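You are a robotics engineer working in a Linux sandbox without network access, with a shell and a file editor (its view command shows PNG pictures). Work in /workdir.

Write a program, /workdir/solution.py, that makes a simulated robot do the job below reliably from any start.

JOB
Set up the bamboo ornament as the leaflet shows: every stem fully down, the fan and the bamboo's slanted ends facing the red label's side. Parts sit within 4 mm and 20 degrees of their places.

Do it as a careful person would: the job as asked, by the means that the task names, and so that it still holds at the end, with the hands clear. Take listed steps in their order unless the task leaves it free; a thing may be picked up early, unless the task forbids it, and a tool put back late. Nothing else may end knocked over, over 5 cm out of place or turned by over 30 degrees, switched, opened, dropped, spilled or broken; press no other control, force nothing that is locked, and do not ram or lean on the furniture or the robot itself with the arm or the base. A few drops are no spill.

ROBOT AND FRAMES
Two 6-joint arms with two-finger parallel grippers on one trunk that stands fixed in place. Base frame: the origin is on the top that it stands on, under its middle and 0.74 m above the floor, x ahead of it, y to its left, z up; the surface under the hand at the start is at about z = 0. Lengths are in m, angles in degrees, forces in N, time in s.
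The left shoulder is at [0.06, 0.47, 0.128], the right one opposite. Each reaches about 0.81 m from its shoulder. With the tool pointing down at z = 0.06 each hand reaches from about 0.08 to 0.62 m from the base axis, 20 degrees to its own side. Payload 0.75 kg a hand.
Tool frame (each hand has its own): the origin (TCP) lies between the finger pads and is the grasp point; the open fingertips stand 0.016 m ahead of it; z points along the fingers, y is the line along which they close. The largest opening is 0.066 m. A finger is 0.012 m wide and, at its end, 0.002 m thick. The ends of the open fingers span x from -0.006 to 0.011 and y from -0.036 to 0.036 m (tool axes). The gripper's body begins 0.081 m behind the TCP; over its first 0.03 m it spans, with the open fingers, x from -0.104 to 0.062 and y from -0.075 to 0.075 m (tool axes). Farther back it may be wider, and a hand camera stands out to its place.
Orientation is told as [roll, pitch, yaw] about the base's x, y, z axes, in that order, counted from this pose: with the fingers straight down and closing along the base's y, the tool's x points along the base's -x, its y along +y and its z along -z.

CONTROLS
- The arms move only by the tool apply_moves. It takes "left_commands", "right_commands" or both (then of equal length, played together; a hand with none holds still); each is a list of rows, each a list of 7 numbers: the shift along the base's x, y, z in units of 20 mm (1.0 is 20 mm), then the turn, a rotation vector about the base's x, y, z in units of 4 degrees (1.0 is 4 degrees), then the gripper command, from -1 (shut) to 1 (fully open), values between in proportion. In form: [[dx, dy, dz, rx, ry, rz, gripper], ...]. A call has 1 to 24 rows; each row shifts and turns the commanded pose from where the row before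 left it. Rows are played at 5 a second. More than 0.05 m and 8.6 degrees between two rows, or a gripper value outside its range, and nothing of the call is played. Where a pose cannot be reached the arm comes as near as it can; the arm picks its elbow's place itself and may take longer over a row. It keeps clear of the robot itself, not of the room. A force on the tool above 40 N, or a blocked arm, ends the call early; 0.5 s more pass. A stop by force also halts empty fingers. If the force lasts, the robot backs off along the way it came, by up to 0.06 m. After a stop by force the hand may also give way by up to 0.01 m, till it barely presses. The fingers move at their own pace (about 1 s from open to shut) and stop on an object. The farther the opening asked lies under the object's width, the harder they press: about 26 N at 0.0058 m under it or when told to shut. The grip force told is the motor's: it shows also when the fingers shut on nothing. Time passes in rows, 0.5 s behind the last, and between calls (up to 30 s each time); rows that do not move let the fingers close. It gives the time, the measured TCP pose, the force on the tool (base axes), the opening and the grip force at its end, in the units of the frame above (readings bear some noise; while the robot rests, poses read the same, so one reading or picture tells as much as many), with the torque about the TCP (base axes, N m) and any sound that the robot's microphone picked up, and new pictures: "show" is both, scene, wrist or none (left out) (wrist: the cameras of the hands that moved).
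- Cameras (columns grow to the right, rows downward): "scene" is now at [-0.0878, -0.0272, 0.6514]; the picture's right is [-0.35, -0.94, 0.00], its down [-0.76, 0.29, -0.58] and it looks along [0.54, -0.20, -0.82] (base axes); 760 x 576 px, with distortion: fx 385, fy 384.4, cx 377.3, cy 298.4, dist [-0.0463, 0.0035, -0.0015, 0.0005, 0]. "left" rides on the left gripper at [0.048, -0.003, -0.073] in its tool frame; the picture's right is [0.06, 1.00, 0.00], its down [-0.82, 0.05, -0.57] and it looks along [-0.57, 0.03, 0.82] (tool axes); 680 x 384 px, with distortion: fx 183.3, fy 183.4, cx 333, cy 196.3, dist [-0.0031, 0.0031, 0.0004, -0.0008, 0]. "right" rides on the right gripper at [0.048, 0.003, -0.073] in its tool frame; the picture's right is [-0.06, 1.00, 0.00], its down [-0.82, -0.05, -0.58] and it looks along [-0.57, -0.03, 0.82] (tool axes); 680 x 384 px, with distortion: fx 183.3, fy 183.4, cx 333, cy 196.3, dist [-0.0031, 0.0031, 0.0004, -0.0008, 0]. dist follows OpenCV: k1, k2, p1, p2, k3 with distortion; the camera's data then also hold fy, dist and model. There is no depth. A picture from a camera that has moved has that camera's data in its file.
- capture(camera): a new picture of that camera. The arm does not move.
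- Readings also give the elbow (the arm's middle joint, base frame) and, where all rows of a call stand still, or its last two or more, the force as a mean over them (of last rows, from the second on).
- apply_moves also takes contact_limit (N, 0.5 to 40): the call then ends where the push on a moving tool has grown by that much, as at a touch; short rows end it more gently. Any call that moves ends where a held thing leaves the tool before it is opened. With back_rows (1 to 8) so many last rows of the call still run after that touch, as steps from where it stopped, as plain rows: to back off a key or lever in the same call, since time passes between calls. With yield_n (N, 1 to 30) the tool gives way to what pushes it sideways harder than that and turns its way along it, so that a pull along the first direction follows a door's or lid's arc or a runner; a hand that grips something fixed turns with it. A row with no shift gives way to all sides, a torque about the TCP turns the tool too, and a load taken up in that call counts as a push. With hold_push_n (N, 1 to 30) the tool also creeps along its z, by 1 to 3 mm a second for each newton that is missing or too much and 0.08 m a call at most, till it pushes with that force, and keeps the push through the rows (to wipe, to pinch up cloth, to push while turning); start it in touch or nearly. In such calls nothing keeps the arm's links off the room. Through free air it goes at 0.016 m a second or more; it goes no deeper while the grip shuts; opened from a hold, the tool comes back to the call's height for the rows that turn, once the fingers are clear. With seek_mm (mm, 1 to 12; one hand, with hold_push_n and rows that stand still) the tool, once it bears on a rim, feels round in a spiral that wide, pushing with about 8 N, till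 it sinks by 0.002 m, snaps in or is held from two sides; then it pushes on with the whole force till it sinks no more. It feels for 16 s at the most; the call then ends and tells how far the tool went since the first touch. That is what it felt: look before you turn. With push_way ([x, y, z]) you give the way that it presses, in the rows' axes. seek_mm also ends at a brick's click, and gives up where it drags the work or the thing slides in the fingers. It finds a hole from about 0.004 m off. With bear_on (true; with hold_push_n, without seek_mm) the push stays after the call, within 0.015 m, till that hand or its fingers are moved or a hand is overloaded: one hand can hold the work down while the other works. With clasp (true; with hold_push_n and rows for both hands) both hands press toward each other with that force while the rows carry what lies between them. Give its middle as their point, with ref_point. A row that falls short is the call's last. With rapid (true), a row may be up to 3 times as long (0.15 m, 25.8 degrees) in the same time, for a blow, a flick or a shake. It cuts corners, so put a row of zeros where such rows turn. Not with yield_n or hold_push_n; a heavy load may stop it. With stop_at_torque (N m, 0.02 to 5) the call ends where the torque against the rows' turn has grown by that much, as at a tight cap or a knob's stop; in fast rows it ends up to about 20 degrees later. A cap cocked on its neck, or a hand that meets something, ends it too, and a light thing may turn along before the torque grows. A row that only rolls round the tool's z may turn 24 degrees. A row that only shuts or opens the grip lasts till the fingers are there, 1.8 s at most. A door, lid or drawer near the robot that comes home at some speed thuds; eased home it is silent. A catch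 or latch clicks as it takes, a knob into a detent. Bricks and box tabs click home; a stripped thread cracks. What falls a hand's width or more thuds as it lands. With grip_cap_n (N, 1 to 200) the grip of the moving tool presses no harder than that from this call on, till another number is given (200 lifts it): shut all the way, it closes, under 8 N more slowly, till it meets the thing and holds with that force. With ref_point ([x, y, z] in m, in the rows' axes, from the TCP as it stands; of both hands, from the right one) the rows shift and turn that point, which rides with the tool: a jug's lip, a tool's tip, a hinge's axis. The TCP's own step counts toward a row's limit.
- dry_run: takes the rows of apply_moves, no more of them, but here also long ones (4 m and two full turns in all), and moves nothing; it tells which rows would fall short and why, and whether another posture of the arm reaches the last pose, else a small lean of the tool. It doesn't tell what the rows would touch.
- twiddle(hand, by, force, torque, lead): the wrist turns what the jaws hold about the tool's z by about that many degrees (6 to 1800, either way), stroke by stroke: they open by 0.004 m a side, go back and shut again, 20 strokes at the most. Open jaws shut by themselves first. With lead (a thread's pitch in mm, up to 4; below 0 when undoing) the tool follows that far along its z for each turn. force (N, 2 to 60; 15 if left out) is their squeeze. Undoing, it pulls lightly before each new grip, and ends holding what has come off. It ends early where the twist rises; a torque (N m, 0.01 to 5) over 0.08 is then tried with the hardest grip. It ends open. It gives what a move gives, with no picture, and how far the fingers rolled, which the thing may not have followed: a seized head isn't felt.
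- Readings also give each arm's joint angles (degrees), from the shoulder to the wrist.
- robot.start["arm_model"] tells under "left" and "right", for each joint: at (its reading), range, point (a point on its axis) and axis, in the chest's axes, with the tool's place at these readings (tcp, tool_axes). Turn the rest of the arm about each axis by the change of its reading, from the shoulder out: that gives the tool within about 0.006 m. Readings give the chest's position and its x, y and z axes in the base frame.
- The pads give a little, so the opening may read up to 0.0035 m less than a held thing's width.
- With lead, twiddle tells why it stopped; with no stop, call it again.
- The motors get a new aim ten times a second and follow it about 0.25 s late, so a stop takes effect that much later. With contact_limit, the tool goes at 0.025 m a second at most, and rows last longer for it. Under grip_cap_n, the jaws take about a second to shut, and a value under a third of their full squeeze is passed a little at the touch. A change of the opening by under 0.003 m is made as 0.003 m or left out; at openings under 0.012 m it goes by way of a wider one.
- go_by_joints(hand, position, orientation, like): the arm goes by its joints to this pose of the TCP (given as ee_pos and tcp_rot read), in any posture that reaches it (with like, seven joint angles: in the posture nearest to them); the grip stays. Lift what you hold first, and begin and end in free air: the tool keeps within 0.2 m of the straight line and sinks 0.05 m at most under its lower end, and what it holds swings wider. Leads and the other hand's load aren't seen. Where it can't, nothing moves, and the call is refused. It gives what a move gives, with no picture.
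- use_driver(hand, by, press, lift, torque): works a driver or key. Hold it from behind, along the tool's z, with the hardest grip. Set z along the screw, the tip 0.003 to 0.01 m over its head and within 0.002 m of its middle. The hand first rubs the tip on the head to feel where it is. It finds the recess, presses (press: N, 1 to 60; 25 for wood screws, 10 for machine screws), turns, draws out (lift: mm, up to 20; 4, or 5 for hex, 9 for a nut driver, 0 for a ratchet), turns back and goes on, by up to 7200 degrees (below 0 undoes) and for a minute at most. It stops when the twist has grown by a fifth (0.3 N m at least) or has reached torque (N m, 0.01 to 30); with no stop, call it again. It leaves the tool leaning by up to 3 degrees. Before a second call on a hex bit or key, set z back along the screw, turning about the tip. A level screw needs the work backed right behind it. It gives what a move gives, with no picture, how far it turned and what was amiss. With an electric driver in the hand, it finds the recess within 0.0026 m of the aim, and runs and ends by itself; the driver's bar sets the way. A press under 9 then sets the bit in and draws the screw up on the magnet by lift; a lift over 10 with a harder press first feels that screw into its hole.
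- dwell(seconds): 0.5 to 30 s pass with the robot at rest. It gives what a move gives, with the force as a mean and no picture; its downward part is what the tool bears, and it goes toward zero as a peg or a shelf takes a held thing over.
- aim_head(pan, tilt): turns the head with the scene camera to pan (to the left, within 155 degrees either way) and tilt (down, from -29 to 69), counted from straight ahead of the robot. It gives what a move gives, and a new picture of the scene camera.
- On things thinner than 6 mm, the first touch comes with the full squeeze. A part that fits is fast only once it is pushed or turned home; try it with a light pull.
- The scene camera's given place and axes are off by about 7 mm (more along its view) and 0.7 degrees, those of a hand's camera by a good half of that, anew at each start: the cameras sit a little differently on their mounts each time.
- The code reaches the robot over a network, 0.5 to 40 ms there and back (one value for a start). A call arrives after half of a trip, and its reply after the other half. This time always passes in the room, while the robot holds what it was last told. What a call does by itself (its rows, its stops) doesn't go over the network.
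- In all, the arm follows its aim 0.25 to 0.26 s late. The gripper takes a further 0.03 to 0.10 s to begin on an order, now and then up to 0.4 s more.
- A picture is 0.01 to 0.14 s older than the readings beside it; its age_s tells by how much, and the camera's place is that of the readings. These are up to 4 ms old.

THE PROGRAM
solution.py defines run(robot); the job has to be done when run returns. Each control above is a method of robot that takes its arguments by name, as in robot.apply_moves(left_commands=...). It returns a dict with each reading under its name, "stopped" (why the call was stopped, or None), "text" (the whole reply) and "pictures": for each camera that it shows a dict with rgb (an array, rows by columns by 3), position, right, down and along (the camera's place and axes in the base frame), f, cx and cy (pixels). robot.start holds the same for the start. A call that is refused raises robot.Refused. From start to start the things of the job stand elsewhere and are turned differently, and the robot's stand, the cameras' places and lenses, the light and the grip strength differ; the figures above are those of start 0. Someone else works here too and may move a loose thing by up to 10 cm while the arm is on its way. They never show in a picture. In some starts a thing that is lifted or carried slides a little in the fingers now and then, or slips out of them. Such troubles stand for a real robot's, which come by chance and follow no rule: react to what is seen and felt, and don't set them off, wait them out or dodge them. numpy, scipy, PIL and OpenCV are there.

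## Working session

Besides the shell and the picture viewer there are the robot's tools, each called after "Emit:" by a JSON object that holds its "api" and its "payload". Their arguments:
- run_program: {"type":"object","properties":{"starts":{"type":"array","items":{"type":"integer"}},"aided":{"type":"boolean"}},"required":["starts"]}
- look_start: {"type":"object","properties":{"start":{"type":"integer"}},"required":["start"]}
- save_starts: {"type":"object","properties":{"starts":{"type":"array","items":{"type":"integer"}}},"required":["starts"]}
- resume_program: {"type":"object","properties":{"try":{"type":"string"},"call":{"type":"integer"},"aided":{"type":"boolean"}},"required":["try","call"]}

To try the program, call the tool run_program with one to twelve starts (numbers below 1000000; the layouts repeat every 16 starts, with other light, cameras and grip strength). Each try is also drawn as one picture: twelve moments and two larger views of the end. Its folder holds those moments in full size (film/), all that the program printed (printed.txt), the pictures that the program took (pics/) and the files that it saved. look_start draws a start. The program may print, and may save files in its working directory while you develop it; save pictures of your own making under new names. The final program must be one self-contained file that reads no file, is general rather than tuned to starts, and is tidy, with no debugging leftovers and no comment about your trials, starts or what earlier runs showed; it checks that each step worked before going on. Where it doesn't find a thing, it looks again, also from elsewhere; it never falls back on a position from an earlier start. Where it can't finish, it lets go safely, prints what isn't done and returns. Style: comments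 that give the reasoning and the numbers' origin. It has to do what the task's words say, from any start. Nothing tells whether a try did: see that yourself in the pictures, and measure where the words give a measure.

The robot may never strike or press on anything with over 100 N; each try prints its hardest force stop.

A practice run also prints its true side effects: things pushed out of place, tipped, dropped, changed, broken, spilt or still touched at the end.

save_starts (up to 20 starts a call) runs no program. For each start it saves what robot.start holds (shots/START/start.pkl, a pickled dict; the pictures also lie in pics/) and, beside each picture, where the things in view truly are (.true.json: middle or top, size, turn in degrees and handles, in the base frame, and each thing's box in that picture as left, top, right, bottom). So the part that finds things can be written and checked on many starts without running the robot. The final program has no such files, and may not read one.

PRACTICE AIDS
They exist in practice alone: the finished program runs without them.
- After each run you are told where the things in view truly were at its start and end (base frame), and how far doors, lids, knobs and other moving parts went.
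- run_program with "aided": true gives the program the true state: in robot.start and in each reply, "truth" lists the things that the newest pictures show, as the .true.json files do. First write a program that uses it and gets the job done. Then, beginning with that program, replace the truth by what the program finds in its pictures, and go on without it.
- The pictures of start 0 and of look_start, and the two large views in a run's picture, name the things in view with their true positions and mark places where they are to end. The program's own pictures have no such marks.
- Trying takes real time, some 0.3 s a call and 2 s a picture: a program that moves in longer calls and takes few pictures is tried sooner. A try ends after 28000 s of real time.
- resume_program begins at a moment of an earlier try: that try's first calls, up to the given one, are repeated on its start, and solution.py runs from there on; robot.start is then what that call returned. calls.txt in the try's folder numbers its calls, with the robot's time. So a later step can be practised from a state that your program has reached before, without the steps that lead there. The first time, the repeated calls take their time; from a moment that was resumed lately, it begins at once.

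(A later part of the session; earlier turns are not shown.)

```bash
cd /workdir && cat src/f_scene.py src/g_find.py
```

```text
# ---------------------------------------------------------------- what stands on the table

class Part:
    def __init__(self, kind, frame=None):
        self.kind = kind
        self.place = frame  # its frame, unless it is held; while it is lost, its last known one
        self.lost = frame is None
        self.holder = None  # the Arm that has it; then `grip` is its frame in the tool's
        self.grip = None

    @property
    def frame(self):
        return self.holder.tool @ self.grip if self.holder else self.place

    def put(self, frame):
        self.place, self.lost = trued(frame), False
        if self.holder:
            self.grip = inverse(self.holder.tool) @ self.place

    def pass_to(self, arm):
        """Notes that this arm now has it, or none."""
        frame = self.frame
        if self.holder:
            self.holder.load = None
        self.holder = arm
        if arm:
            arm.load = self
        self.put(frame)

    def balls_in(self, frame):
        balls = self.kind.balls()
        return np.c_[carry(frame, balls[:, :3]), balls[:, 3]]

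    def point(self, height):
        """A point of its axis, so many mm over its foot."""
        return self.frame[:3, 3] + np.multiply.outer(np.multiply(height, MM), self.frame[:3, 2])

    @property
    def upright(self):
        return self.frame[2, 2] > 0.94


# The fingertips may come close to the table for a thing that lies there: it counts as lower then.
TABLE, LOW_TABLE = (Solid(ORIGIN, (-1000, 1500), (-1500, 1500), (-200, top)) for top in (0, -5))
# The robot's own mast and arm bases, and the neighbouring work place with its leads, boxes and
# chart, which is simply kept out of. It starts 0.15 m to the robot's left at the nearest.
FIXED = [cylinder(ORIGIN, 58, (0, 60)), cylinder(shift([-0.01, 0, 0]), 45, (0, 300)),
         Solid(ORIGIN, (-160, 20), (-70, 70), (300, 750))]
for _shoulder in SHOULDERS.values():
    FIXED += [cylinder(shift(_shoulder * [1, 1, 0]), 112, (0, 22)),
              cylinder(shift(_shoulder * [1, 1, 0]), 72, (0, 160))]
NEIGHBOUR = [Solid(ORIGIN, (150, 410), (185, 900), (0, 16)),
             Solid(ORIGIN, (390, 800), (150, 900), (0, 105)),
             Solid(ORIGIN, (500, 800), (270, 900), (0, 330))]
# Till the table has been looked over, all of it counts as covered with things as high as a
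# sprig in its stand, its middle as high as the tall bamboo, and its far side as the leaflet.
UNSEEN = [Solid(ORIGIN, (-50, 800), (-750, 200), (0, 135)),
          Solid(ORIGIN, (120, 800), (-300, 200), (0, 195)),
          Solid(ORIGIN, (470, 800), (-550, 150), (0, 270))]


class Scene:
    def __init__(self):
        self.rng = np.random.default_rng(0)
        self.base = None      # its pose
        self.leaflet = None   # its pose
        self.stands = {}      # a solid for each of STANDS
        self.parts = [Part(kind) for kind in ORDER]
        self.unseen = UNSEEN  # where there may be things not yet found
        self.sought = []      # the parts that the last search did not find

    @property
    def unsure(self):
        """Whether a part has gone missing and has not been looked for since."""
        return any(part.lost and part not in self.sought for part in self.parts)

    def mind_the_lost(self):
        """Keeps the arms above wherever a lost part may be: within 0.2 m of its last place, since
        things are moved by 0.1 m and may roll on, or anywhere if it was never seen."""
        self.sought = [part for part in self.parts if part.lost]
        self.unseen = UNSEEN[-1:] if self.leaflet is None else []
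        for part in self.sought:
            height = (0, part.kind.length + STAND_FLOOR)
            self.unseen.append(Solid(ORIGIN, (-50, 800), (-750, 200), height) if part.place is None
                               else cylinder(shift(part.place[:3, 3] * [1, 1, 0]), 200, height))

    def standing(self, without=None):
        """The parts whose places are known and that no hand holds."""
        return [part for part in self.parts if not (part is without or part.lost or part.holder)]

    def things(self, without=None, base=True):
        """The solids of all that has been found, which may hide something or be in the way."""
        found = list(self.stands.values())
        if base and self.base is not None:
            found.append(Solid(self.base, (-BASE_HALF, BASE_HALF), (-BASE_HALF, BASE_HALF), (0, RIM_TOP)))
        if self.leaflet is not None:
            found += leaflet_solids(self.leaflet)
        return found + [solid for part in self.standing(without) for solid in part.kind.solids(part.frame)]

    def looks(self, without=None):
        return [(BASE_LOOK, self.base)] + [(part.kind.look, part.frame) for part in self.standing(without)]

    def obstacles(self, without=None, table=TABLE):
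        return self.things(without) + FIXED + NEIGHBOUR + self.unseen + [table]

    def seat(self, hole):
        """The frame of a part that stands fully down in a hole."""
        return self.base @ shift([*HOLES[hole], HOLE_FLOOR * MM])

    def hole_of(self, part):
        """The number of the base's hole that a part stands in, or None."""
        if part.lost or part.holder or not part.upright:
            return None
        foot = carry(inverse(self.base), part.point([0]))[0]
        apart = norm(HOLES - foot[:2])
        return apart.argmin() if apart.min() < 7 * MM and foot[2] < (BASE_TOP - 5) * MM else None

    def part_in(self, hole):
        return next((part for part in self.parts if self.hole_of(part) == hole), None)

    def move_base(self, frame):
        for part in self.parts:
            if self.hole_of(part) is not None:
                part.put(frame @ inverse(self.base) @ part.frame)
        self.base = frame

    def done(self, hole):
        """Whether the hole's part is in it, within the job's 4 mm and 20 degrees less a reserve
        for the error in measuring."""
        part = self.part_in(hole)
        if part is None or part.kind is not ORDER[hole]:
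            return False
        turned = wrapped((heading(part.frame) - heading(self.base)) * part.kind.faces)
        return part.frame[2, 3] < (HOLE_FLOOR + 3.5) * MM and abs(turned) <= 14 * DEG * part.kind.faces


def leaflet_solids(frame):
    return [Solid(frame @ turn(X, -LEAFLET_LEAN), (-LEAFLET_HALF, LEAFLET_HALF), (0, 40),
                  (0, LEAFLET_SLOPE)),
            Solid(frame, (-LEAFLET_HALF, LEAFLET_HALF), (60, 195), (0, 110))]


# ---------------------------------------------------------------- finding things by their colours

def bits_at(view, frames, points):
    """The view's colour bits (poses, points) where it shows these points of a thing."""
    seen_from = (inverse(view.camera) @ frames).astype(np.float32)
    x, y, z = (seen_from[:, i, :3] @ points.T + seen_from[:, i, 3:] for i in range(3))
    z = np.maximum(z, np.float32(1e-3))
    (fx, fy), (cx, cy), (width, height) = (
        v.tolist() for v in (view.lens.focal, view.lens.centre + 0.5, view.lens.size))
    return view.bits.ravel()[np.clip(y / z * fy + cy, 0, height - 1).astype(np.int32) * width
                             + np.clip(x / z * fx + cx, 0, width - 1).astype(np.int32)]


def agreement(look, frames, views, shown=None):
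    """How well the views' colours bear out a thing at each of these poses: near 1 if each of its
    sections is seen in its colours, 0 if nothing is known, below 0 if they speak against it.
    Near views count most. `shown` may tell for each view which patches nothing else hides."""
    count, points = len(look.points), np.vstack([look.points, look.around])
    right, wrong = np.zeros((2, len(frames), count), np.float32)
    filled, empty = np.zeros((2, len(frames), len(look.around)), np.float32)
    for n, view in enumerate(views):
        bits = bits_at(view, frames, points)
        bits, around = bits[:, :count], bits[:, count:]
        eyes = carry(inverse(frames), view.eye[None])[:, 0].astype(np.float32)
        distance = norm(eyes - look.points.mean(0))[:, None]
        trust = np.minimum(1, 0.22 / distance) ** 2
        facing = np.maximum(eyes @ look.areas.T - (look.points * look.areas).sum(1), 0) * (trust / distance)
        if shown is not None:
            facing *= shown[n]
        hit = bits & look.good > 0
        right += facing * hit
        wrong += facing * ((bits > 0) & ~hit & (bits & look.idle == 0))
        filled += trust * (around & look.colour > 0)
        empty += trust * ((around > 0) & (around & look.colour == 0))
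    shares = (look.sections[:, None] == np.unique(look.sections)).astype(np.float32)
    shares /= norm(look.areas) @ shares
    right, wrong = right @ shares, wrong @ shares
    score = ((right - wrong) / (right + wrong + 0.04)).mean(1)
    if len(look.around):
        # A point beside the thing may lie before or behind it in most views, but not in all.
        score -= 0.7 * np.clip((filled - 2 * empty) / (filled + empty + 0.1), 0, 1).mean(1)
    return score


class Guess:
    """What is expected of a pose before looking: a frame, and by how much (one sigma) it may be
    shifted along and turned about the axes of a pivot."""

    def __init__(self, frame, pivot, millimetres, degrees):
        self.frame, self.pivot = frame, pivot
        self.spread = np.r_[np.broadcast_to(millimetres, 3) * MM, np.broadcast_to(degrees, 3) * DEG]

    def frames(self, steps):
        """The poses that lie so many sigmas off."""
        return trued(self.pivot @ twist(steps * self.spread) @ inverse(self.pivot) @ self.frame)


def level_guess(frame, millimetres, degrees):
    return Guess(frame, frame, (millimetres, millimetres, 0), (0, 0, degrees))


def evolve(score, crowd, vary, rounds=12, size=150):
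    """The best of a crowd that is thinned out and varied again and again, ever less."""
    scores = score(crowd)
    for scale, kept in zip(np.geomspace(1, 0.06, rounds), np.geomspace(size / 5, 4, rounds)):
        best = np.argsort(-scores)[:int(kept)]
        young = vary(crowd[np.resize(best, size)], scale)
        crowd, scores = np.concatenate([crowd[best], young]), np.r_[scores[best], score(young)]
    return crowd[scores.argmax()]


def search_near(look, guess, views, rng, solids):
    """The pose near a guess that the colours bear out best, as steps of that guess."""
    shown = [view.sees(carry(guess.frame, look.points), solids) for view in views]

    def score(steps):
        return agreement(look, guess.frames(steps), views, shown) - 0.004 * (steps ** 2).sum(1)

    def vary(steps, scale):
        return steps + scale * rng.normal(0, 0.8, steps.shape) * (rng.random(steps.shape) < 0.6)

    return evolve(score, rng.normal(0, 1, (400, 6)) * np.linspace(0, 1.3, 400)[:, None], vary)


def search_level(look, views, places, yaws, rng):
    """The best pose on the table for a thing at or near one of the places (x, y), and its score."""
    def score(poses):
        return agreement(look, level_pose(*poses.T), views)

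    def vary(poses, scale):
        return poses + scale * rng.normal(0, [10 * MM, 10 * MM, 8 * DEG], poses.shape)

    best = evolve(score, np.c_[places, yaws], vary)
    return level_pose(*best), score(best[None])[0]


# The space over the table in which parts are looked for, a point every centimetre.
SPACE = (grid(np.arange(-40, 680, 10), np.arange(-660, 260, 10), np.r_[8:160:12]) * MM).astype(np.float32)


def likely_places(colour, views, others):
    """Points of SPACE, 2 cm apart, that most views show in this colour, the likeliest first."""
    right, wrong, hits = np.zeros((3, len(SPACE)), np.float32)
    for view in views:
        # Widened, as a thin thing would fall between the points.
        wide = cv2.dilate(view.bits & colour, np.ones((5, 5), np.uint8)) | view.bits & OPEN
        wide[[0, -1]] = wide[:, [0, -1]] = 0
        bits = lookup(wide, view.pixels(SPACE))
        hit, trust = bits & colour > 0, np.minimum(1, 0.22 / norm(SPACE - view.eye)) ** 2
        right, wrong, hits = right + trust * hit, wrong + trust * (bits == OPEN), hits + hit
    support = (right - 0.6 * wrong) / (right + wrong + 0.6) * (hits > 1)
    best = np.argsort(-support)[:8000]
    points = SPACE[best[support[best] > 0.1]]
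    points, places = points[gaps(points, 0.0, others) > 5 * MM], []
    while len(points) and len(places) < 400:
        places.append(points[0])
        points = points[norm(points - points[0]) > 18 * MM]
    return np.array(places).reshape(-1, 3)


def search_part(kind, views, places, others, base, rng):
    """The likeliest pose of a part whose colour is at one of the places, and its score."""
    hull = np.vstack([piece.points[::3] for piece in kind.look.pieces])
    core = along(Z, np.linspace(36, kind.length - 10, 6) * MM)[:, :3, 3]

    def rest(frames):
        """How far each is over what it could rest on (a top, a hole's floor), in mm."""
        lowest = carry(frames, hull)[..., 2].min(1) / MM
        on_base = np.abs(carry(inverse(base), frames[:, :3, 3])[:, :2]).max(1) < BASE_HALF * MM
        upright = frames[:, 2, 2] > 0.94
        return lowest - np.where(on_base, np.where(upright, HOLE_FLOOR, RIM_TOP), upright * STAND_FLOOR / 2)

    def score(frames):
        # It may also lean on something, so being off the ground costs only so much.
        adrift = np.maximum(np.minimum(rest(frames), 25), -rest(frames))
        overlap = np.maximum(4 * MM - gaps(carry(frames, core), 0.0, others).min(1), 0) / MM
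        return agreement(kind.look, frames, views) - 0.015 * np.maximum(adrift - 3, 0) - 0.05 * overlap

    def vary(frames, scale):
        # About the heart or about the foot, as either may be known better than the other.
        pivots = along(Z, rng.choice([0, kind.heart], len(frames)) * MM)
        steps = rng.normal(0, [5 * MM] * 2 + [8 * MM] + [10 * DEG] * 2 + [50 * DEG], (len(frames), 6))
        return frames @ pivots @ twist(scale * steps * (rng.random(steps.shape) < 0.5)) @ inverse(pivots)

    # It stands, or else it lies on its side, stands on its head, or leans on something.
    found = []
    for tilts, count in ((0,), 600), ((45, 80, 85, 90, 180), 1200):
        hearts = places[(rng.random(count) ** 2 * len(places)).astype(int)] + rng.normal(0, 4 * MM, (count, 3))
        frames = (shift(hearts) @ turn(Z, rng.uniform(0, 2 * np.pi, count))
                  @ turn(X, rng.choice(tilts, count) * DEG)
                  @ turn(Z, rng.uniform(0, 2 * np.pi, count)) @ along(Z, -kind.heart * MM))
        frames[::2, 2, 3] -= rest(frames[::2]) * MM
        found.append(evolve(score, frames, vary, rounds=13))
    return found, score(np.array(found))


# ---------------------------------------------------------------- measuring things by their outlines

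def outline(look, frame, view):
    """Points on a thing's outlines in a view, with a row for each: its place in the thing's
    frame, the outward direction in the picture, and its piece's roughness, colours and tint."""
    seen_from = inverse(view.camera) @ frame
    eye, rows, polygons = inverse(seen_from)[:3, 3], [np.zeros((0, 11))], []
< truncated lines 306-322 >
... middle of the piece is seen; 90 points at the most.
        pixel = norm(points.mean(0)) / view.lens.focal[0]
        ends = np.r_[0, np.cumsum(np.minimum(
            norm(sides), norm(piece.points[second] - piece.points[first]) / pixel))]
        count = int(np.clip(ends[-1] / 2.5, 4, 90))
        at = np.interp((np.arange(count) + 0.5) * ends[-1] / count, ends, np.arange(len(ends)))
        side, share = at.astype(int), at[:, None] % 1
        hull = len(polygons) if piece.normals is None else -1
        rows.append(np.c_[piece.points[first[side]] * (1 - share) + piece.points[second[side]] * share,
                          outward[side], piece.colours[first[side]] & piece.colours[second[side]],
                          np.tile([piece.rough, *piece.tint, hull], (count, 1))])
        if hull >= 0:
            polygons.append((pixels[first], outward, piece.rough / pixel))
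    rows = np.vstack(rows)
    pixels = view.lens.pixels(carry(seen_from, rows[:, :3]))
    keep = lookup(view.bits, pixels) > 0
    for n, (corners, outward, rough) in enumerate(polygons):
        inside = (pixels @ outward.T - (corners * outward).sum(1)).max(1) < 0.5 + rough
        keep &= ~inside | (rows[:, 10] == n) | (rows[:, 10] < 0)
    rows = rows[keep]
    return rows[:, :3], rows[:, 3:5], rows[:, 6], rows[:, 5].astype(np.uint16), rows[:, 7:10]


ACROSS = np.arange(-15, 15.1, 0.5)  # pixels across an outline at which its edge is looked for


def edge_profiles(view, line, outward, colours, tint):
    """Along the line through each point of an outline: how sharply the picture changes, and how
    much that looks like the edge of this thing. Its colours help but are not a must, since a
    glossy skin mirrors its surroundings where it is seen at a slant."""
    sideways = (0.7 * outward[:, None, ::-1] * [1, -1]).astype(np.float32)
    rgb = sum(cv2.remap(view.rgb, line + n * sideways, None, cv2.INTER_LINEAR).astype(np.float32)
              for n in (-1, 0, 1)) / 3
    bits = lookup(view.bits, line)
    step = np.roll(rgb, 2, 1) - np.roll(rgb, -2, 1)
    change = np.where(colours[:, None], norm(step), np.maximum((step * tint[:, None]).sum(2), 0))
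    own = bits & colours[:, None] > 0
    inside = sum(np.roll(own, n, 1) * 1.0 for n in (2, 3, 5)) / 3
    outside = sum(np.roll(own, -n, 1) * 1.0 for n in (3, 4, 6)) / 3
    contrast = change / (40 + np.minimum(np.roll(rgb, 3, 1), np.roll(rgb, -3, 1)).mean(2))
    likeness = np.tanh(1.5 * contrast) * np.where(colours[:, None], (0.3 + 0.8 * inside) * (1 - 0.75 * outside), 1)
    likeness *= ((change >= np.roll(change, 1, 1)) & (change > np.roll(change, -1, 1))
                 & (np.roll(bits, 2, 1) > 0) & (np.roll(bits, -2, 1) > 0) & (np.abs(ACROSS) < 12.5))
    return change, likeness


Fit = namedtuple("Fit", "frame steps count merit")
# Merit tells how well an outline lies on edges: over 0.6 for a true fit, mostly under 0.45 for a false one.
FOUND = 0.5


class Fitter:
    """Fits a thing's outline to the edges in some views, near a guess. Solids may hide it.
    Edges that `known` things (look, frame) account for count for little: the rim of a hole is
    easily taken for the foot that hangs before it. Each view as a whole may be off by `wobble`."""

    Edges = namedtuple("Edges", "slopes magnify noise change likeness")

    def __init__(self, look, guess, views, solids, known=(), wobble=0.5 * MM):
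        self.look, self.guess, self.views, self.solids, self.wobble = look, guess, views, solids, wobble
        self.explained = [view.edges_of(known) for view in views]

    def edges(self, steps):
        """A row for each outline point that shows at a pose. Its slopes tell how far it moves
        outward, in pixels, with each of the steps and with each view's wobble."""
        frames = self.guess.frames(steps + np.vstack([np.zeros(6), 0.01 * np.eye(6)]))
        blocks = []
        for n, view in enumerate(self.views):
            traits = outline(self.look, frames[0], view)
            free = view.sees(carry(frames[0], traits[0]), self.solids) if len(traits[0]) else []
            if not np.any(free):
                continue
            points, outward, rough, colours, tint = (trait[free] for trait in traits)
            places = carry(frames, points)
            pixels = view.pixels(places)
            magnify = norm(view.pixels(places[0] + MM * unit(np.cross(
                places[0] - view.eye, outward[:, ::-1] * [1, -1] @ view.camera[:3, :2].T))) - pixels[0]) / MM
            slopes = np.zeros((len(points), 6 + 2 * len(self.views)))
            slopes[:, :6] = ((pixels[1:] - pixels[0]) * outward).sum(2).T / 0.01
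            slopes[:, 6 + 2 * n:8 + 2 * n] = outward * self.wobble * magnify[:, None]
            line = (pixels[0][:, None] + outward[:, None] * ACROSS[:, None]).astype(np.float32)
            change, likeness = edge_profiles(view, line, outward, colours, tint)
            blocks.append((slopes, magnify, np.hypot(0.35, rough * magnify), change,
                           likeness * (1 - 0.85 * lookup(self.explained[n], line))))
        return self.Edges(*map(np.concatenate, zip(*blocks))) if blocks else None

    @staticmethod
    def rewards(edges, width):
        """What each point gains by lying at each place on its line, if it may be off by `width`."""
        near = np.zeros(edges.likeness.shape)
        for n in range(-9, 10):
            near = np.maximum(near, np.roll(edges.likeness, n, 1) * np.exp(-0.5 * (n / 2 / width[:, None]) ** 2))
        return np.log1p(near / 0.25)

    def leap(self, steps, rng):
        """The best pose within the lines' reach, as far as the outline moves in proportion."""
        edges = self.edges(steps)
        if edges is None:
            return steps
        table = self.rewards(edges, np.hypot(edges.noise + 0.4, self.wobble * edges.magnify))
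        slopes, starts = edges.slopes[:, :6], np.arange(len(table)) * len(ACROSS)

        def score(crowd):
            at = np.clip(2 * ((crowd - steps) @ slopes.T - ACROSS[0]) + 0.5, 0, len(ACROSS) - 1).astype(np.intp)
            return table.ravel()[starts + at].sum(1) / 3 - 0.5 * (crowd ** 2).sum(1)

        def vary(crowd, scale):
            # By about as many pixels in every direction, unless the guess is narrower than that.
            spread = np.linalg.inv(np.eye(6) + slopes.T @ slopes / len(slopes) / (2.5 * scale) ** 2)
            return crowd + rng.normal(0, 1, crowd.shape) * rng.random((len(crowd), 1)) @ np.linalg.cholesky(spread).T

        return evolve(score, vary(np.tile(steps, (1500, 1)), 3), vary, size=300)

    def refine(self, steps=np.zeros(6), slack=1.2 * MM):
        """The fit nearest to a pose, which may be off by `slack`."""
        state = np.r_[steps, np.zeros(2 * len(self.views))]
        for reach in np.geomspace(slack, 0.3 * MM, 3):
            edges = self.edges(state[:6])
            if edges is None:
                return Fit(self.guess.frames(state[:6]), state[:6], 0, 0)
            rows, expected = np.arange(len(edges.noise)), edges.slopes[:, 6:] @ state[6:]
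            width = np.hypot(edges.noise + 0.4, reach * edges.magnify)
            peak = (edges.likeness * np.exp(-0.5 * ((ACROSS - expected[:, None]) / width[:, None]) ** 2)).argmax(1)
            before, top, after = (edges.change[rows, np.clip(peak + n, 0, len(ACROSS) - 1)] for n in (-1, 0, 1))
            found = ACROSS[peak] + 0.25 * np.clip((after - before) / (2 * top - before - after + 1e-6), -1, 1)
            slopes, offsets = edges.slopes / edges.noise[:, None], (found - expected) / edges.noise
            move, likeness = np.zeros(len(state)), edges.likeness[rows, peak]
            for tolerance in (width / edges.noise, (width / edges.noise + 1.5) / 2, 1.5):
                left = offsets - slopes @ move
                # Neighbouring points err alike, so each counts for a third only.
                weight = np.minimum(1, 2 * likeness) / (1 + (left / tolerance) ** 2) ** 1.5 / 3
                normal = slopes.T * weight @ slopes + np.eye(len(state))
                move = np.linalg.solve(normal, slopes.T @ (weight * offsets) - state)
            state = state + move
        reward = np.log1p(likeness * np.exp(-0.5 * (left / 1.5) ** 2) / 0.25).mean()
        return Fit(self.guess.frames(state[:6]), state[:6], len(rows), reward - 0.006 * state @ state)

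    def locate(self, rng, by_colour=False):
        """The best fit anywhere near the guess. A loose guess is first narrowed down by colour."""
        starts = [np.zeros(6)]
        if by_colour:
            starts.append(search_near(self.look, self.guess, self.views, rng, self.solids))
        best = max((self.refine(self.leap(steps, rng)) for steps in starts), key=lambda fit: fit.merit)
        for _ in range(2):
            best = max(best, self.refine(self.leap(best.steps, rng)), key=lambda fit: fit.merit)
        return best


def part_guess(kind, frame, millimetres, degrees, turning):
    return Guess(frame, frame @ along(Z, kind.heart * MM), millimetres,
                 (degrees, degrees, turning if kind.faces else 0))


def best_views(views, points, count):
    """Those that have most of the points in the picture, and are nearest."""
    worth = np.array([view.covers(points).mean() / norm(view.eye - points.mean(0)) for view in views])
    return [views[n] for n in np.argsort(-worth)[:count] if worth[n] > 0]


def axis_points(kind, frame):
    return carry(frame, along(Z, np.linspace(25, kind.length, 5) * MM)[:, :3, 3])


def fit_standing(kind, frame, views, scene, others):
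    """Fits a part near a frame. Few views leave its lean unsure, so standing plumb on the table
    or in a hole is tried as well, and taken unless it fits clearly worse."""
    views = best_views(views, axis_points(kind, frame), 5)
    fit = Fitter(kind.look, part_guess(kind, frame, 5, 7, 30), views, others).locate(scene.rng, by_colour=True)
    if fit.frame[2, 2] > 0.9:
        heart = carry(fit.frame, kind.heart * MM * Z[None])[0]
        floor = min((0, STAND_FLOOR, HOLE_FLOOR), key=lambda z: abs(z - fit.frame[2, 3] / MM))
        plumb = level_pose(*heart[:2], heading(fit.frame)) @ along(Z, floor * MM)
        other = Fitter(kind.look, part_guess(kind, plumb, (3, 3, 2), 1, 15), views, others).locate(scene.rng)
        if other.merit > fit.merit - 0.04:
            return other
    return fit


def find_part(part, views, scene):
    """Looks for a part where it last was, then anywhere among the things found so far. A candidate
    found by colour has to be borne out by its outline. Gives the best Fit, or None."""
    kind, others = part.kind, scene.things()
    fits = [] if part.place is None else [fit_standing(kind, part.place, views, scene, others)]
    rest = [view.without(scene.standing()) for view in views]
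    places = likely_places(kind.colour, rest, others + FIXED)
    for _ in range(4):
        if not len(places) or any(fit.merit > 0.8 * kind.plain and fit.count > 40 for fit in fits):
            break
        near = norm(places - places[0]) < 0.13
        frames, scores = search_part(kind, rest, places[near][:30], others + FIXED, scene.base, scene.rng)
        for frame, score in zip(frames, scores):
            if score > max(0.1, scores.max() - 0.15):
                fits.append(fit_standing(kind, frame, views, scene, others))
        places = places[~near]
    return max((fit for fit in fits if fit.count > 40), key=lambda fit: fit.merit, default=None)


def find_block(look, views, middle, reach, scene, solids):
    """Looks for the base or a stand within reach of a point. Gives a Fit."""
    rng = scene.rng
    frame, _ = search_level(look, views, middle[:2] + rng.uniform(-reach, reach, (2500, 2)),
                            rng.uniform(-np.pi, np.pi, 2500), rng)
    views = best_views(views, carry(frame, look.points[::5]), 5)
    return Fitter(look, level_guess(frame, 5, 5), views, solids).locate(rng)


def find_stands(views, scene):
    """Looks for a stand under each upright part that is in none yet."""
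    for part in scene.standing():
        foot = part.point([0]) * [1, 1, 0]
        if part.upright and gaps(foot, 0.0, scene.things(part))[0] > 0:
            fits = {half: find_block(look, views, foot[0], 60 * MM, scene, scene.things())
                    for half, look in STANDS.items()}
            (x, y), fit = max(fits.items(), key=lambda item: item[1].merit)
            stand = Solid(fit.frame, (-x, x), (-y, y), (0, STAND_TOP))
            if fit.merit > FOUND and stand.distance(foot + 10 * MM * Z)[0] < -5 * MM:
                scene.stands[x, y] = stand


def find_leaflet(views, scene):
    """It leans at the table's far side and faces the robot."""
    rng = scene.rng
    frame, score = search_level(LEAFLET_LOOK, views, rng.uniform([0.3, -0.5], [0.65, 0.2], (3000, 2)),
                                rng.uniform(-130, -50, 3000) * DEG, rng)
    return frame if score > 0.3 else None


def borne_out(fit):
    return fit.merit > FOUND and fit.count > 30


def belied(fit):
    return fit.merit < 0.42 and fit.count > 40


def absent(part, fit, views, scene):
    """Whether both a fit near its place and the colours there speak against a part."""
    look, solids = part.kind.look, scene.things(part)
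    shown = [view.sees(carry(part.frame, look.points), solids) for view in views]
    return belied(fit) and agreement(look, part.frame[None], views, shown)[0] < 0.1


def track_base(views, scene):
    """Follows the base if it has been nudged or moved, and then corrects each view's camera by
    it, so that what is measured in them is true to the base's holes."""
    hiding = scene.things(base=False) + [solid for part in scene.parts if part.holder
                                         for solid in part.kind.solids(part.frame)]
    fit = Fitter(BASE_LOOK, level_guess(scene.base, 2, 1), views, hiding).refine(slack=4 * MM)
    if fit.count > 60 and fit.merit < 0.75:  # the base's outline is plainer than any part's
        other = find_block(BASE_LOOK, views, scene.base[:3, 3], 0.13, scene, hiding)
        if borne_out(other) and other.merit > fit.merit + 0.15:
            fit = other
    if borne_out(fit):
        scene.move_base(fit.frame)
    for view in views:
        seen = Fitter(BASE_LOOK, Guess(scene.base, view.camera, 0.8, 0.25), [view], hiding, wobble=0).refine()
        if borne_out(seen):
            view.camera = scene.base @ inverse(seen.frame) @ view.camera
    return borne_out(fit)


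def grip_guess(part, scale, swing):
    """A held part may have slid along the pads, and swung about the line between them."""
    tool, axis = part.holder.tool, part.frame[:3, 2]
    across = unit(np.cross(tool[:3, 1], axis))
    pivot = pose(np.c_[across, np.cross(axis, across), axis],
                 part.point((tool[:3, 3] - part.point(0)) @ axis / MM))
    return Guess(part.frame, pivot, scale * np.array([2.5, 1.5, 3]),
                 (2 * scale, swing, 6 * scale if part.kind.faces else 0))
```

```bash
cd /workdir && cat src/a_head.py src/d_arm.py
```

```text
from collections import namedtuple
from copy import copy

import cv2
import numpy as np
from scipy.ndimage import map_coordinates
from scipy.optimize import least_squares
from scipy.spatial.distance import cdist
from scipy.spatial.transform import Rotation

MM, DEG = 1e-3, np.pi / 180
X, Y, Z = np.eye(3)
ORIGIN = np.eye(4)


class Trouble(Exception):
    """A step did not work; the caller looks again and tries anew."""


class NoWay(Trouble):
    """An arm cannot get to where it was sent; it has not set out."""


class Unseen(Trouble):
    """The pictures do not show a part in the fingers that should have it."""


# ---------------------------------------------------------------- poses
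# A pose is a 4 x 4 matrix. All helpers also take stacks of them.

def pose(rotation=np.eye(3), position=(0, 0, 0)):
    rotation, position = np.asarray(rotation, float), np.asarray(position, float)
    T = np.zeros(np.broadcast_shapes(rotation.shape[:-2], position.shape[:-1]) + (4, 4))
    T[..., :3, :3], T[..., :3, 3], T[..., 3, 3] = rotation, position, 1
    return T


def shift(position):
    return pose(position=position)


def along(axis, distance):
    return shift(np.multiply.outer(distance, axis))


def turn(axis, angle):
    return twist(np.multiply.outer(angle, np.r_[0, 0, 0, axis]))


def twist(step):
    """The pose of a shift (first three numbers) and a rotation vector (last three)."""
    step = np.asarray(step, float)
    rotation = Rotation.from_rotvec(step[..., 3:].reshape(-1, 3)).as_matrix()
    return pose(rotation.reshape(step.shape[:-1] + (3, 3)), step[..., :3])


def inverse(T):
    back = np.swapaxes(T[..., :3, :3], -1, -2)
    return pose(back, -(back @ T[..., :3, 3:])[..., 0])


def trued(T):
    """Rid of the rounding errors that would grow as poses are built on one another."""
    rotation = T[..., :3, :3]
    return pose(1.5 * rotation - 0.5 * rotation @ np.swapaxes(rotation, -1, -2) @ rotation, T[..., :3, 3])


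def carry(T, points):
    """Points (..., n, 3) given in the frame T, in the frame that T is given in."""
    return points @ np.swapaxes(T[..., :3, :3], -1, -2) + T[..., None, :3, 3]


def difference(start, end):
    """The shift and the rotation vector, in base axes, that lead from one pose to another."""
    rotation = end[..., :3, :3] @ np.swapaxes(start[..., :3, :3], -1, -2)
    vector = Rotation.from_matrix(rotation.reshape(-1, 3, 3)).as_rotvec()
    return np.concatenate([end[..., :3, 3] - start[..., :3, 3],
                           vector.reshape(rotation.shape[:-2] + (3,))], -1)


def norm(v):
    return np.linalg.norm(v, axis=-1)


def unit(v):
    return v / (norm(v)[..., None] + 1e-12)


def wrapped(angle):
    return (angle + np.pi) % (2 * np.pi) - np.pi


def heading(T):
    return np.arctan2(T[..., 1, 0], T[..., 0, 0])


def grid(*axes):
    """All combinations of the given values, one in each row."""
    return np.stack(np.meshgrid(*axes, indexing="ij"), -1).reshape(-1, len(axes)).astype(float)


# ---------------------------------------------------------------- moving an arm

class Arm:
    """One arm. Its readings are off by some mm and degrees; `errors` holds what explains that:
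    six joint offsets, a shift of the shoulder, and a shift and a turn of the camera on its mount.
    Everything outside this class is in true poses and true joint angles."""

    ERROR_SIZES = np.r_[np.array([1, 0.5, 0.5, 2.5, 1.5, 2.5]) * DEG, [2.5 * MM] * 3,
                        [3 * MM] * 3, [0.4 * DEG] * 3]
    LEVERS = np.array([0.6, 0.6, 0.5, 0.25, 0.3, 0.13])  # how far each joint moves the hand, m/rad
    # A joint sags under its command by this much for each metre of lever that the arm's weight has
    # on it, and friction holds it till the command leads it by SLACK (both from logged moves; the
    # slack on the low side, as too much of it would make the joint overshoot).
    SOFTNESS = np.array([0, 2.15, 2.0, 4.5, 2.3, 0]) * DEG
    SLACK = np.array([0.22, 0.55, 0.38, 0.05, 0.05, 0.28]) * DEG

    def __init__(self, robot, side, scene):
        self.robot, self.side, self.scene = robot, side, scene
        self.other, self.errors = None, np.zeros(len(self.ERROR_SIZES))
        self.opening = WIDEST  # as told to the fingers
        self.load = None       # the Part in the fingers
        self.ahead = []        # tool poses that it is about to take; the other arm keeps off them
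        self.shunned = []      # postures in which a step has gone wrong
        # The robot keeps the hand, taken as wide open, out of this (mapped with dry_run).
        self.guard = cylinder(shift(SHOULDERS[side] * [1, 1, 0]), 119, (0, 88))
        self.take_reading(robot.start)
        self.lead = np.zeros(6)  # where each joint's command lies within its slack
        picture = robot.start["pictures"][side]
        axes = np.array([picture["right"], picture["down"], picture["along"]]).T
        camera = pose(Rotation.from_matrix(axes).as_matrix(), picture["position"])
        self.mount = inverse(self.reading[1]) @ camera
        self.lens = Lens(picture)

    def take_reading(self, reply):
        joints = np.delete(reply[self.side + "_joint angles"], 2) * DEG
        if self.side == "left":
            joints *= [-1, 1, 1, -1, 1, -1]  # its rolling joints count the other way
        rotation = Rotation.from_euler("xyz", reply[self.side + "_tcp_rot"], degrees=True)
        self.reading = joints, pose(rotation.as_matrix() @ np.diag([-1, 1, -1]),
                                    reply[self.side + "_ee_pos"])
        self.width = reply[self.side + "_gripper_width"]
        self.force = np.array(reply[self.side + "_wrist_force"])

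    def true_tool(self, joints, read_tool, errors):
        shoulder = SHOULDERS[self.side]
        return (links(joints + errors[:6], shoulder + errors[6:9])[0]
                @ inverse(links(joints, shoulder)[0]) @ read_tool)

    @property
    def shoulder(self):
        return SHOULDERS[self.side] + self.errors[6:9]

    @property
    def camera(self):
        """The camera's pose on the tool."""
        return self.mount @ twist(self.errors[9:])

    @property
    def tool(self):
        return self.true_tool(*self.reading, self.errors)

    @property
    def q(self):
        return posture(self.tool, self.shoulder)[0]

    def on_tool(self):
        """The balls that ride on the tool as it is now, its load among them."""
        balls = gripper_balls(self.width)
        return np.vstack([balls, self.load.balls_in(self.load.grip)]) if self.load else balls

    def balls(self, tools, on_tool):
        """Centres and radii of the arm in all of these poses together."""
        centres, radii = arm_balls(posture(np.array(tools), self.shoulder)[0], self.shoulder, on_tool)
        return centres.reshape(-1, 3), np.tile(radii, len(tools))

    def claim(self):
        """The room that the other arm has to leave to this one."""
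        return self.balls([self.tool] + self.ahead, self.on_tool())

    def screen(self, ahead=()):
        """What of it may hide something from the other arm's camera."""
        return self.balls([self.tool, *ahead], gripper_balls(self.width))

    def clearance(self, q, on_tool=None, solids=None, shun_other=True):
        """The least gap to anything in postures q. Parts far from the TCP count as a little
        bigger, since a degree or two of sag moves them more."""
        on_tool = self.on_tool() if on_tool is None else on_tool
        centres, radii = arm_balls(q, self.shoulder, on_tool)
        count = len(on_tool)
        radii[:count] += 0.03 * norm(on_tool[:, :3])
        gap = gaps(centres, radii, self.scene.obstacles() if solids is None else solids,
                   self.other.claim() if shun_other else None).min(-1)
        own = norm(centres[..., :count:3, None, :] - centres[..., None, -4:, :])
        read_tool, hand = links(q - self.errors[:6], SHOULDERS[self.side])[0], gripper_balls(WIDEST)
        return np.min([gap, (own - radii[:count:3, None] - radii[-4:]).min((-1, -2)),
                       gaps(carry(read_tool, hand[:, :3]), hand[:, 3], [self.guard]).min(-1)], 0)

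    def call(self, control, **arguments):
        try:
            reply = getattr(self.robot, control)(**arguments)
        except self.robot.Refused as refusal:
            raise Trouble(f"the robot refused a move: {refusal}") from None
        self.take_reading(reply)
        self.other.take_reading(reply)
        return reply

    def sag(self, q):
        """The weight counts as one part at the hand's middle and 0.35 of that at the elbow."""
        tool, elbow, wrist = links(q[:, None] + 1e-4 * np.vstack([np.zeros(6), np.eye(6)]), self.shoulder)
        height = 0.35 * elbow[..., 2] + wrist[..., 2] + 0.1 * tool[..., 2, 2]
        return self.SOFTNESS * (height[:, 1:] - height[:, :1]) / 1e-4

    def follow(self, postures, picture=False):
        """Moves through these postures. The rows count from where the arm is read to be, and allow
        for the change in its sag. Where a joint turns round, its command crosses the slack at once."""
        path, leads = np.vstack([self.q, postures]), [self.lead]
        for step in np.diff(path, axis=0):
            leads.append(np.clip(leads[-1] + 10 * step, -self.SLACK, self.SLACK))
        aims = links(path + leads + self.sag(path) - self.errors[:6], SHOULDERS[self.side])[0]
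        rows = []
        for step in difference(aims[:-1], aims[1:]) / ([20 * MM] * 3 + [4 * DEG] * 3):
            count = int(max(norm(step[:3]) / 2.4, norm(step[3:]) / 2.1)) + 1  # within a row's limits
            rows += [[*map(float, step / count), self.grip_command]] * count
        self.lead = np.zeros(6)
        view = self.play(rows, picture)
        # A joint that has not stirred has taken up its part of the move in its slack.
        stuck = np.abs(self.q - path[0]) < 0.15 * DEG
        self.lead = np.clip(leads[-1] + stuck * (path[-1] - self.q), -self.SLACK, self.SLACK)
        return view

    @property
    def grip_command(self):
        return float(np.clip(2 * self.opening / WIDEST - 1, -1, 1))

    def still(self, count):
        return [[0.0] * 6 + [self.grip_command]] * count

    def play(self, rows, picture=False):
        """Plays rows; gives a View from their end if asked. A stop, or a load lost, is Trouble."""
        rows = rows + self.still(2 if picture else 0)
        for first in range(0, len(rows), 24):
            last = first + 24 >= len(rows)
            reply = self.call("apply_moves", show="wrist" if picture and last else "none",
                              **{self.side + "_commands": rows[first:first + 24]})
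            if reply["stopped"]:
                raise Trouble(f"the {self.side} arm was stopped: {reply['stopped']}")
            if self.load and self.emptied():
                raise Trouble(f"the {self.load.kind.name} has slipped out of the fingers")
        return View(self, reply) if picture else None

    def look(self):
        return self.play([], picture=True)

    def line(self, goal, step=10 * MM):
        """Postures that take the tool straight to a pose."""
        start = self.tool
        way = difference(start, goal)
        count = int(np.ceil(max(norm(way[:3]) / step, norm(way[3:]) / (5 * DEG), 1)))
        steps = twist(np.linspace(0, 1, count + 1)[1:, None] * way)
        poses = pose(steps[:, :3, :3] @ start[:3, :3], steps[:, :3, 3] + start[:3, 3])
        return posture(poses, self.shoulder)[0]

    def glide(self, goal, picture=False):
        return self.follow(self.line(goal), picture)

    def nudge(self, offset):
        self.glide(shift(offset) @ self.tool)

    def settle(self, goal, within):
        """Works the tool in on a pose, as friction leaves it short. `within`: mm along its axes."""
        before = np.inf
        for _ in range(5):
            miss = difference(ORIGIN, inverse(goal) @ self.tool)
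            if (np.abs(miss[:3]) < np.multiply(within, MM)).all() and norm(miss[3:]) < 1.5 * DEG:
                return
            if norm(miss[:3]) > max(0.8 * before, 8 * MM):
                raise Trouble(f"something holds the {self.side} hand up")
            before = norm(miss[:3])
            self.glide(goal)

    def lift(self, offset):
        """Moves by an offset, and on along it till the readings show that it has got there."""
        goal, way = self.tool[:3, 3] + offset, unit(offset)
        for _ in range(3):
            left = (goal - self.tool[:3, 3]) @ way
            if left < 3 * MM:
                return
            self.nudge(left * way)

    def set_opening(self, opening):
        if abs(opening - self.opening) > 1 * MM:
            self.opening = min(opening, WIDEST)
            self.play(self.still(1))

    def grips(self, width):
        """Whether the shut fingers have met something about that wide. The pads give up to 3.5 mm,
        and a sprig's head is thinner in places than its outline."""
        return width - 9 * MM < self.width < width + 4 * MM

    def emptied(self):
        return self.width < 0.4 * MM

    def clear_of(self, tool, least=0.0):
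        """The pose nearest to the given one, and at least so much higher, that has 15 mm of room
        all round and a straight way to it that is nowhere tighter than there."""
        offsets = np.vstack([grid([-1, 0, 1], [-1, 0, 1], [0]) * side + height * Z for side in (10 * MM, 22 * MM)
                             for height in np.r_[0, 6, 12:140:16] * MM + least]
                            + [np.outer(np.r_[15:100:15] * -MM, tool[:3, 2]) + least * Z])
        q, room = posture(along(offsets, np.linspace(0, 1, 7)) @ tool, self.shoulder)
        gap = self.clearance(q)
        lack = (np.maximum(15 * MM - gap[-1], 0) + 3 * np.maximum(gap[0] - gap.min(0), 0)
                + np.maximum(np.minimum(room[0], 0) - room.min(0), 0))
        return shift(offsets[(norm(offsets) + 15 * lack).argmin()]) @ tool

    def get_clear(self):
        for enough in (10 * MM, 4 * MM, 0):
            if self.clearance(self.q) < enough:
                self.glide(self.clear_of(self.tool))

    def route(self, goal, rng):
        """Postures from here to a goal, joined by straight runs in the joints that keep clear of
        everything. A tree of runs grows from either end toward random stops till the two meet."""
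        ends = np.array([self.q, goal])
        on_tool, solids = self.on_tool(), self.scene.obstacles()
        at_ends = self.clearance(ends, on_tool, solids)
        if at_ends[1] < 0 or (goal < LOWEST - 3 * DEG).any() or (goal > HIGHEST + 3 * DEG).any():
            raise NoWay(f"the {self.side} arm cannot be where it should go")

        def reach(a, b):
            """Gives b if the run from a to b is free, else a posture short of what blocks it.
            Near its ends a way may be as tight as they are; it has to open up from there."""
            q = np.linspace(a, b, int(np.abs(b - a) @ self.LEVERS / (15 * MM)) + 3)
            away = norm((q[:, None] - ends) * self.LEVERS)
            needed = np.minimum((at_ends - 3 * MM + 0.06 * care * away).min(1), care * 18 * MM)
            blocked = self.clearance(q, on_tool, solids) < needed
            return q[int(0.7 * blocked.argmax())] if blocked.any() else b

        def grow(tree, stop):
            way = min(tree, key=lambda way: norm((way[-1] - stop) * self.LEVERS))
            tree.append(way + [reach(way[-1], stop)])
            return tree[-1]

        def shortened(way):
            for _ in range(50):
                a, b = np.sort(rng.integers(0, len(way) - 1, 2))
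                cut = [way[n] + rng.choice([n == b, rng.random()]) * (way[n + 1] - way[n]) for n in (a, b)]
                if a < b and reach(*cut) is cut[1]:
                    way = way[:a + 1] + cut + way[b + 1:]
                    way = [q for q, before in zip(way, [np.inf] + way) if norm(q - before) > 1e-6]
            return np.array(way)

        care = 1
        if reach(ends[0], goal) is goal:
            return ends
        # The stops lie around the straight way, mostly above it, and ever farther out. From under
        # the other arm the only way out may be backward, so some lie behind the tool.
        count = 600
        share = np.clip(rng.uniform(-0.4, 1.4, (count, 1)), 0, 1)
        size, spread = rng.uniform(0.1, 1, (count, 1)), np.linspace(0.5, 3, count)[:, None]
        tools = links(ends[0] * (1 - share) + ends[1] * share, self.shoulder)[0]
        up = np.where(rng.random((count, 1)) < 0.2, -tools[:, :3, 2], Z)
        tools[:, :3, 3] += size * (spread * rng.normal(0, 0.05, (count, 3)) + 0.2 * up)
        tools = tools @ twist(size * spread * rng.normal(0, [0] * 3 + [0.25] * 3, (count, 6)))
        trees = [[ends[0]]], [[ends[1]]]
        for n, stop in enumerate(np.clip(posture(tools, self.shoulder)[0], LOWEST, HIGHEST)):
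            care = np.interp(n, [200, count], [1, 0.4])  # a tight way is better than none
            first = grow(trees[n % 2], stop)
            second = grow(trees[1 - n % 2], first[-1])
            if second[-1] is first[-1]:
                way = first + second[-2::-1]
                return shortened(way[::-1] if n % 2 else way)
        raise NoWay(f"no free way for the {self.side} arm")

    def travel(self, goal, picture=False):
        """Goes to a posture around the obstacles, slowly at both ends and where it is tight."""
        self.get_clear()
        way = self.route(goal, self.scene.rng)
        fine = np.vstack([np.linspace(a, b, 30)[1:] for a, b in zip(way, way[1:])])
        fine = np.vstack([way[:1], fine])
        tools = links(fine, self.shoulder)[0]
        steps = difference(tools[:-1], tools[1:])
        # A row is at most 32 mm, 7.5 degrees of the tool and 10 degrees of any joint.
        rows = np.max([norm(steps[:, :3]) / (32 * MM), norm(steps[:, 3:]) / (7.5 * DEG),
                       np.abs(np.diff(fine, axis=0)).max(1) / (10 * DEG)], 0)
        time = np.r_[0, np.cumsum(rows * np.interp(self.clearance(fine[1:]), [18 * MM, AMPLE], [1.7, 1]))]
        pace = np.minimum(1, 0.4 * (1 + np.arange(int(time[-1]) + 3)))
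        pace = np.minimum(pace, pace[::-1])
        ticks = np.cumsum(pace) / pace.sum() * time[-1]
        postures = np.stack([np.interp(ticks, time, joint) for joint in fine.T], 1)
        return self.follow(postures, picture)

    def park(self):
        """Goes high over its own side of the table, out of the other arm's way."""
        tool = shift([0.27, SHOULDERS[self.side][1], 0.36]) @ tool_facing(0, 0)
        goal = posture(tool, self.shoulder)[0]
        if np.abs(goal - self.q).max() > 6 * DEG:
            self.travel(goal)

    def make_room(self):
        """Sends the other arm away. If this one bars its way, this one goes first."""
        try:
            self.other.park()
        except NoWay:
            self.park()
            self.other.park()
```

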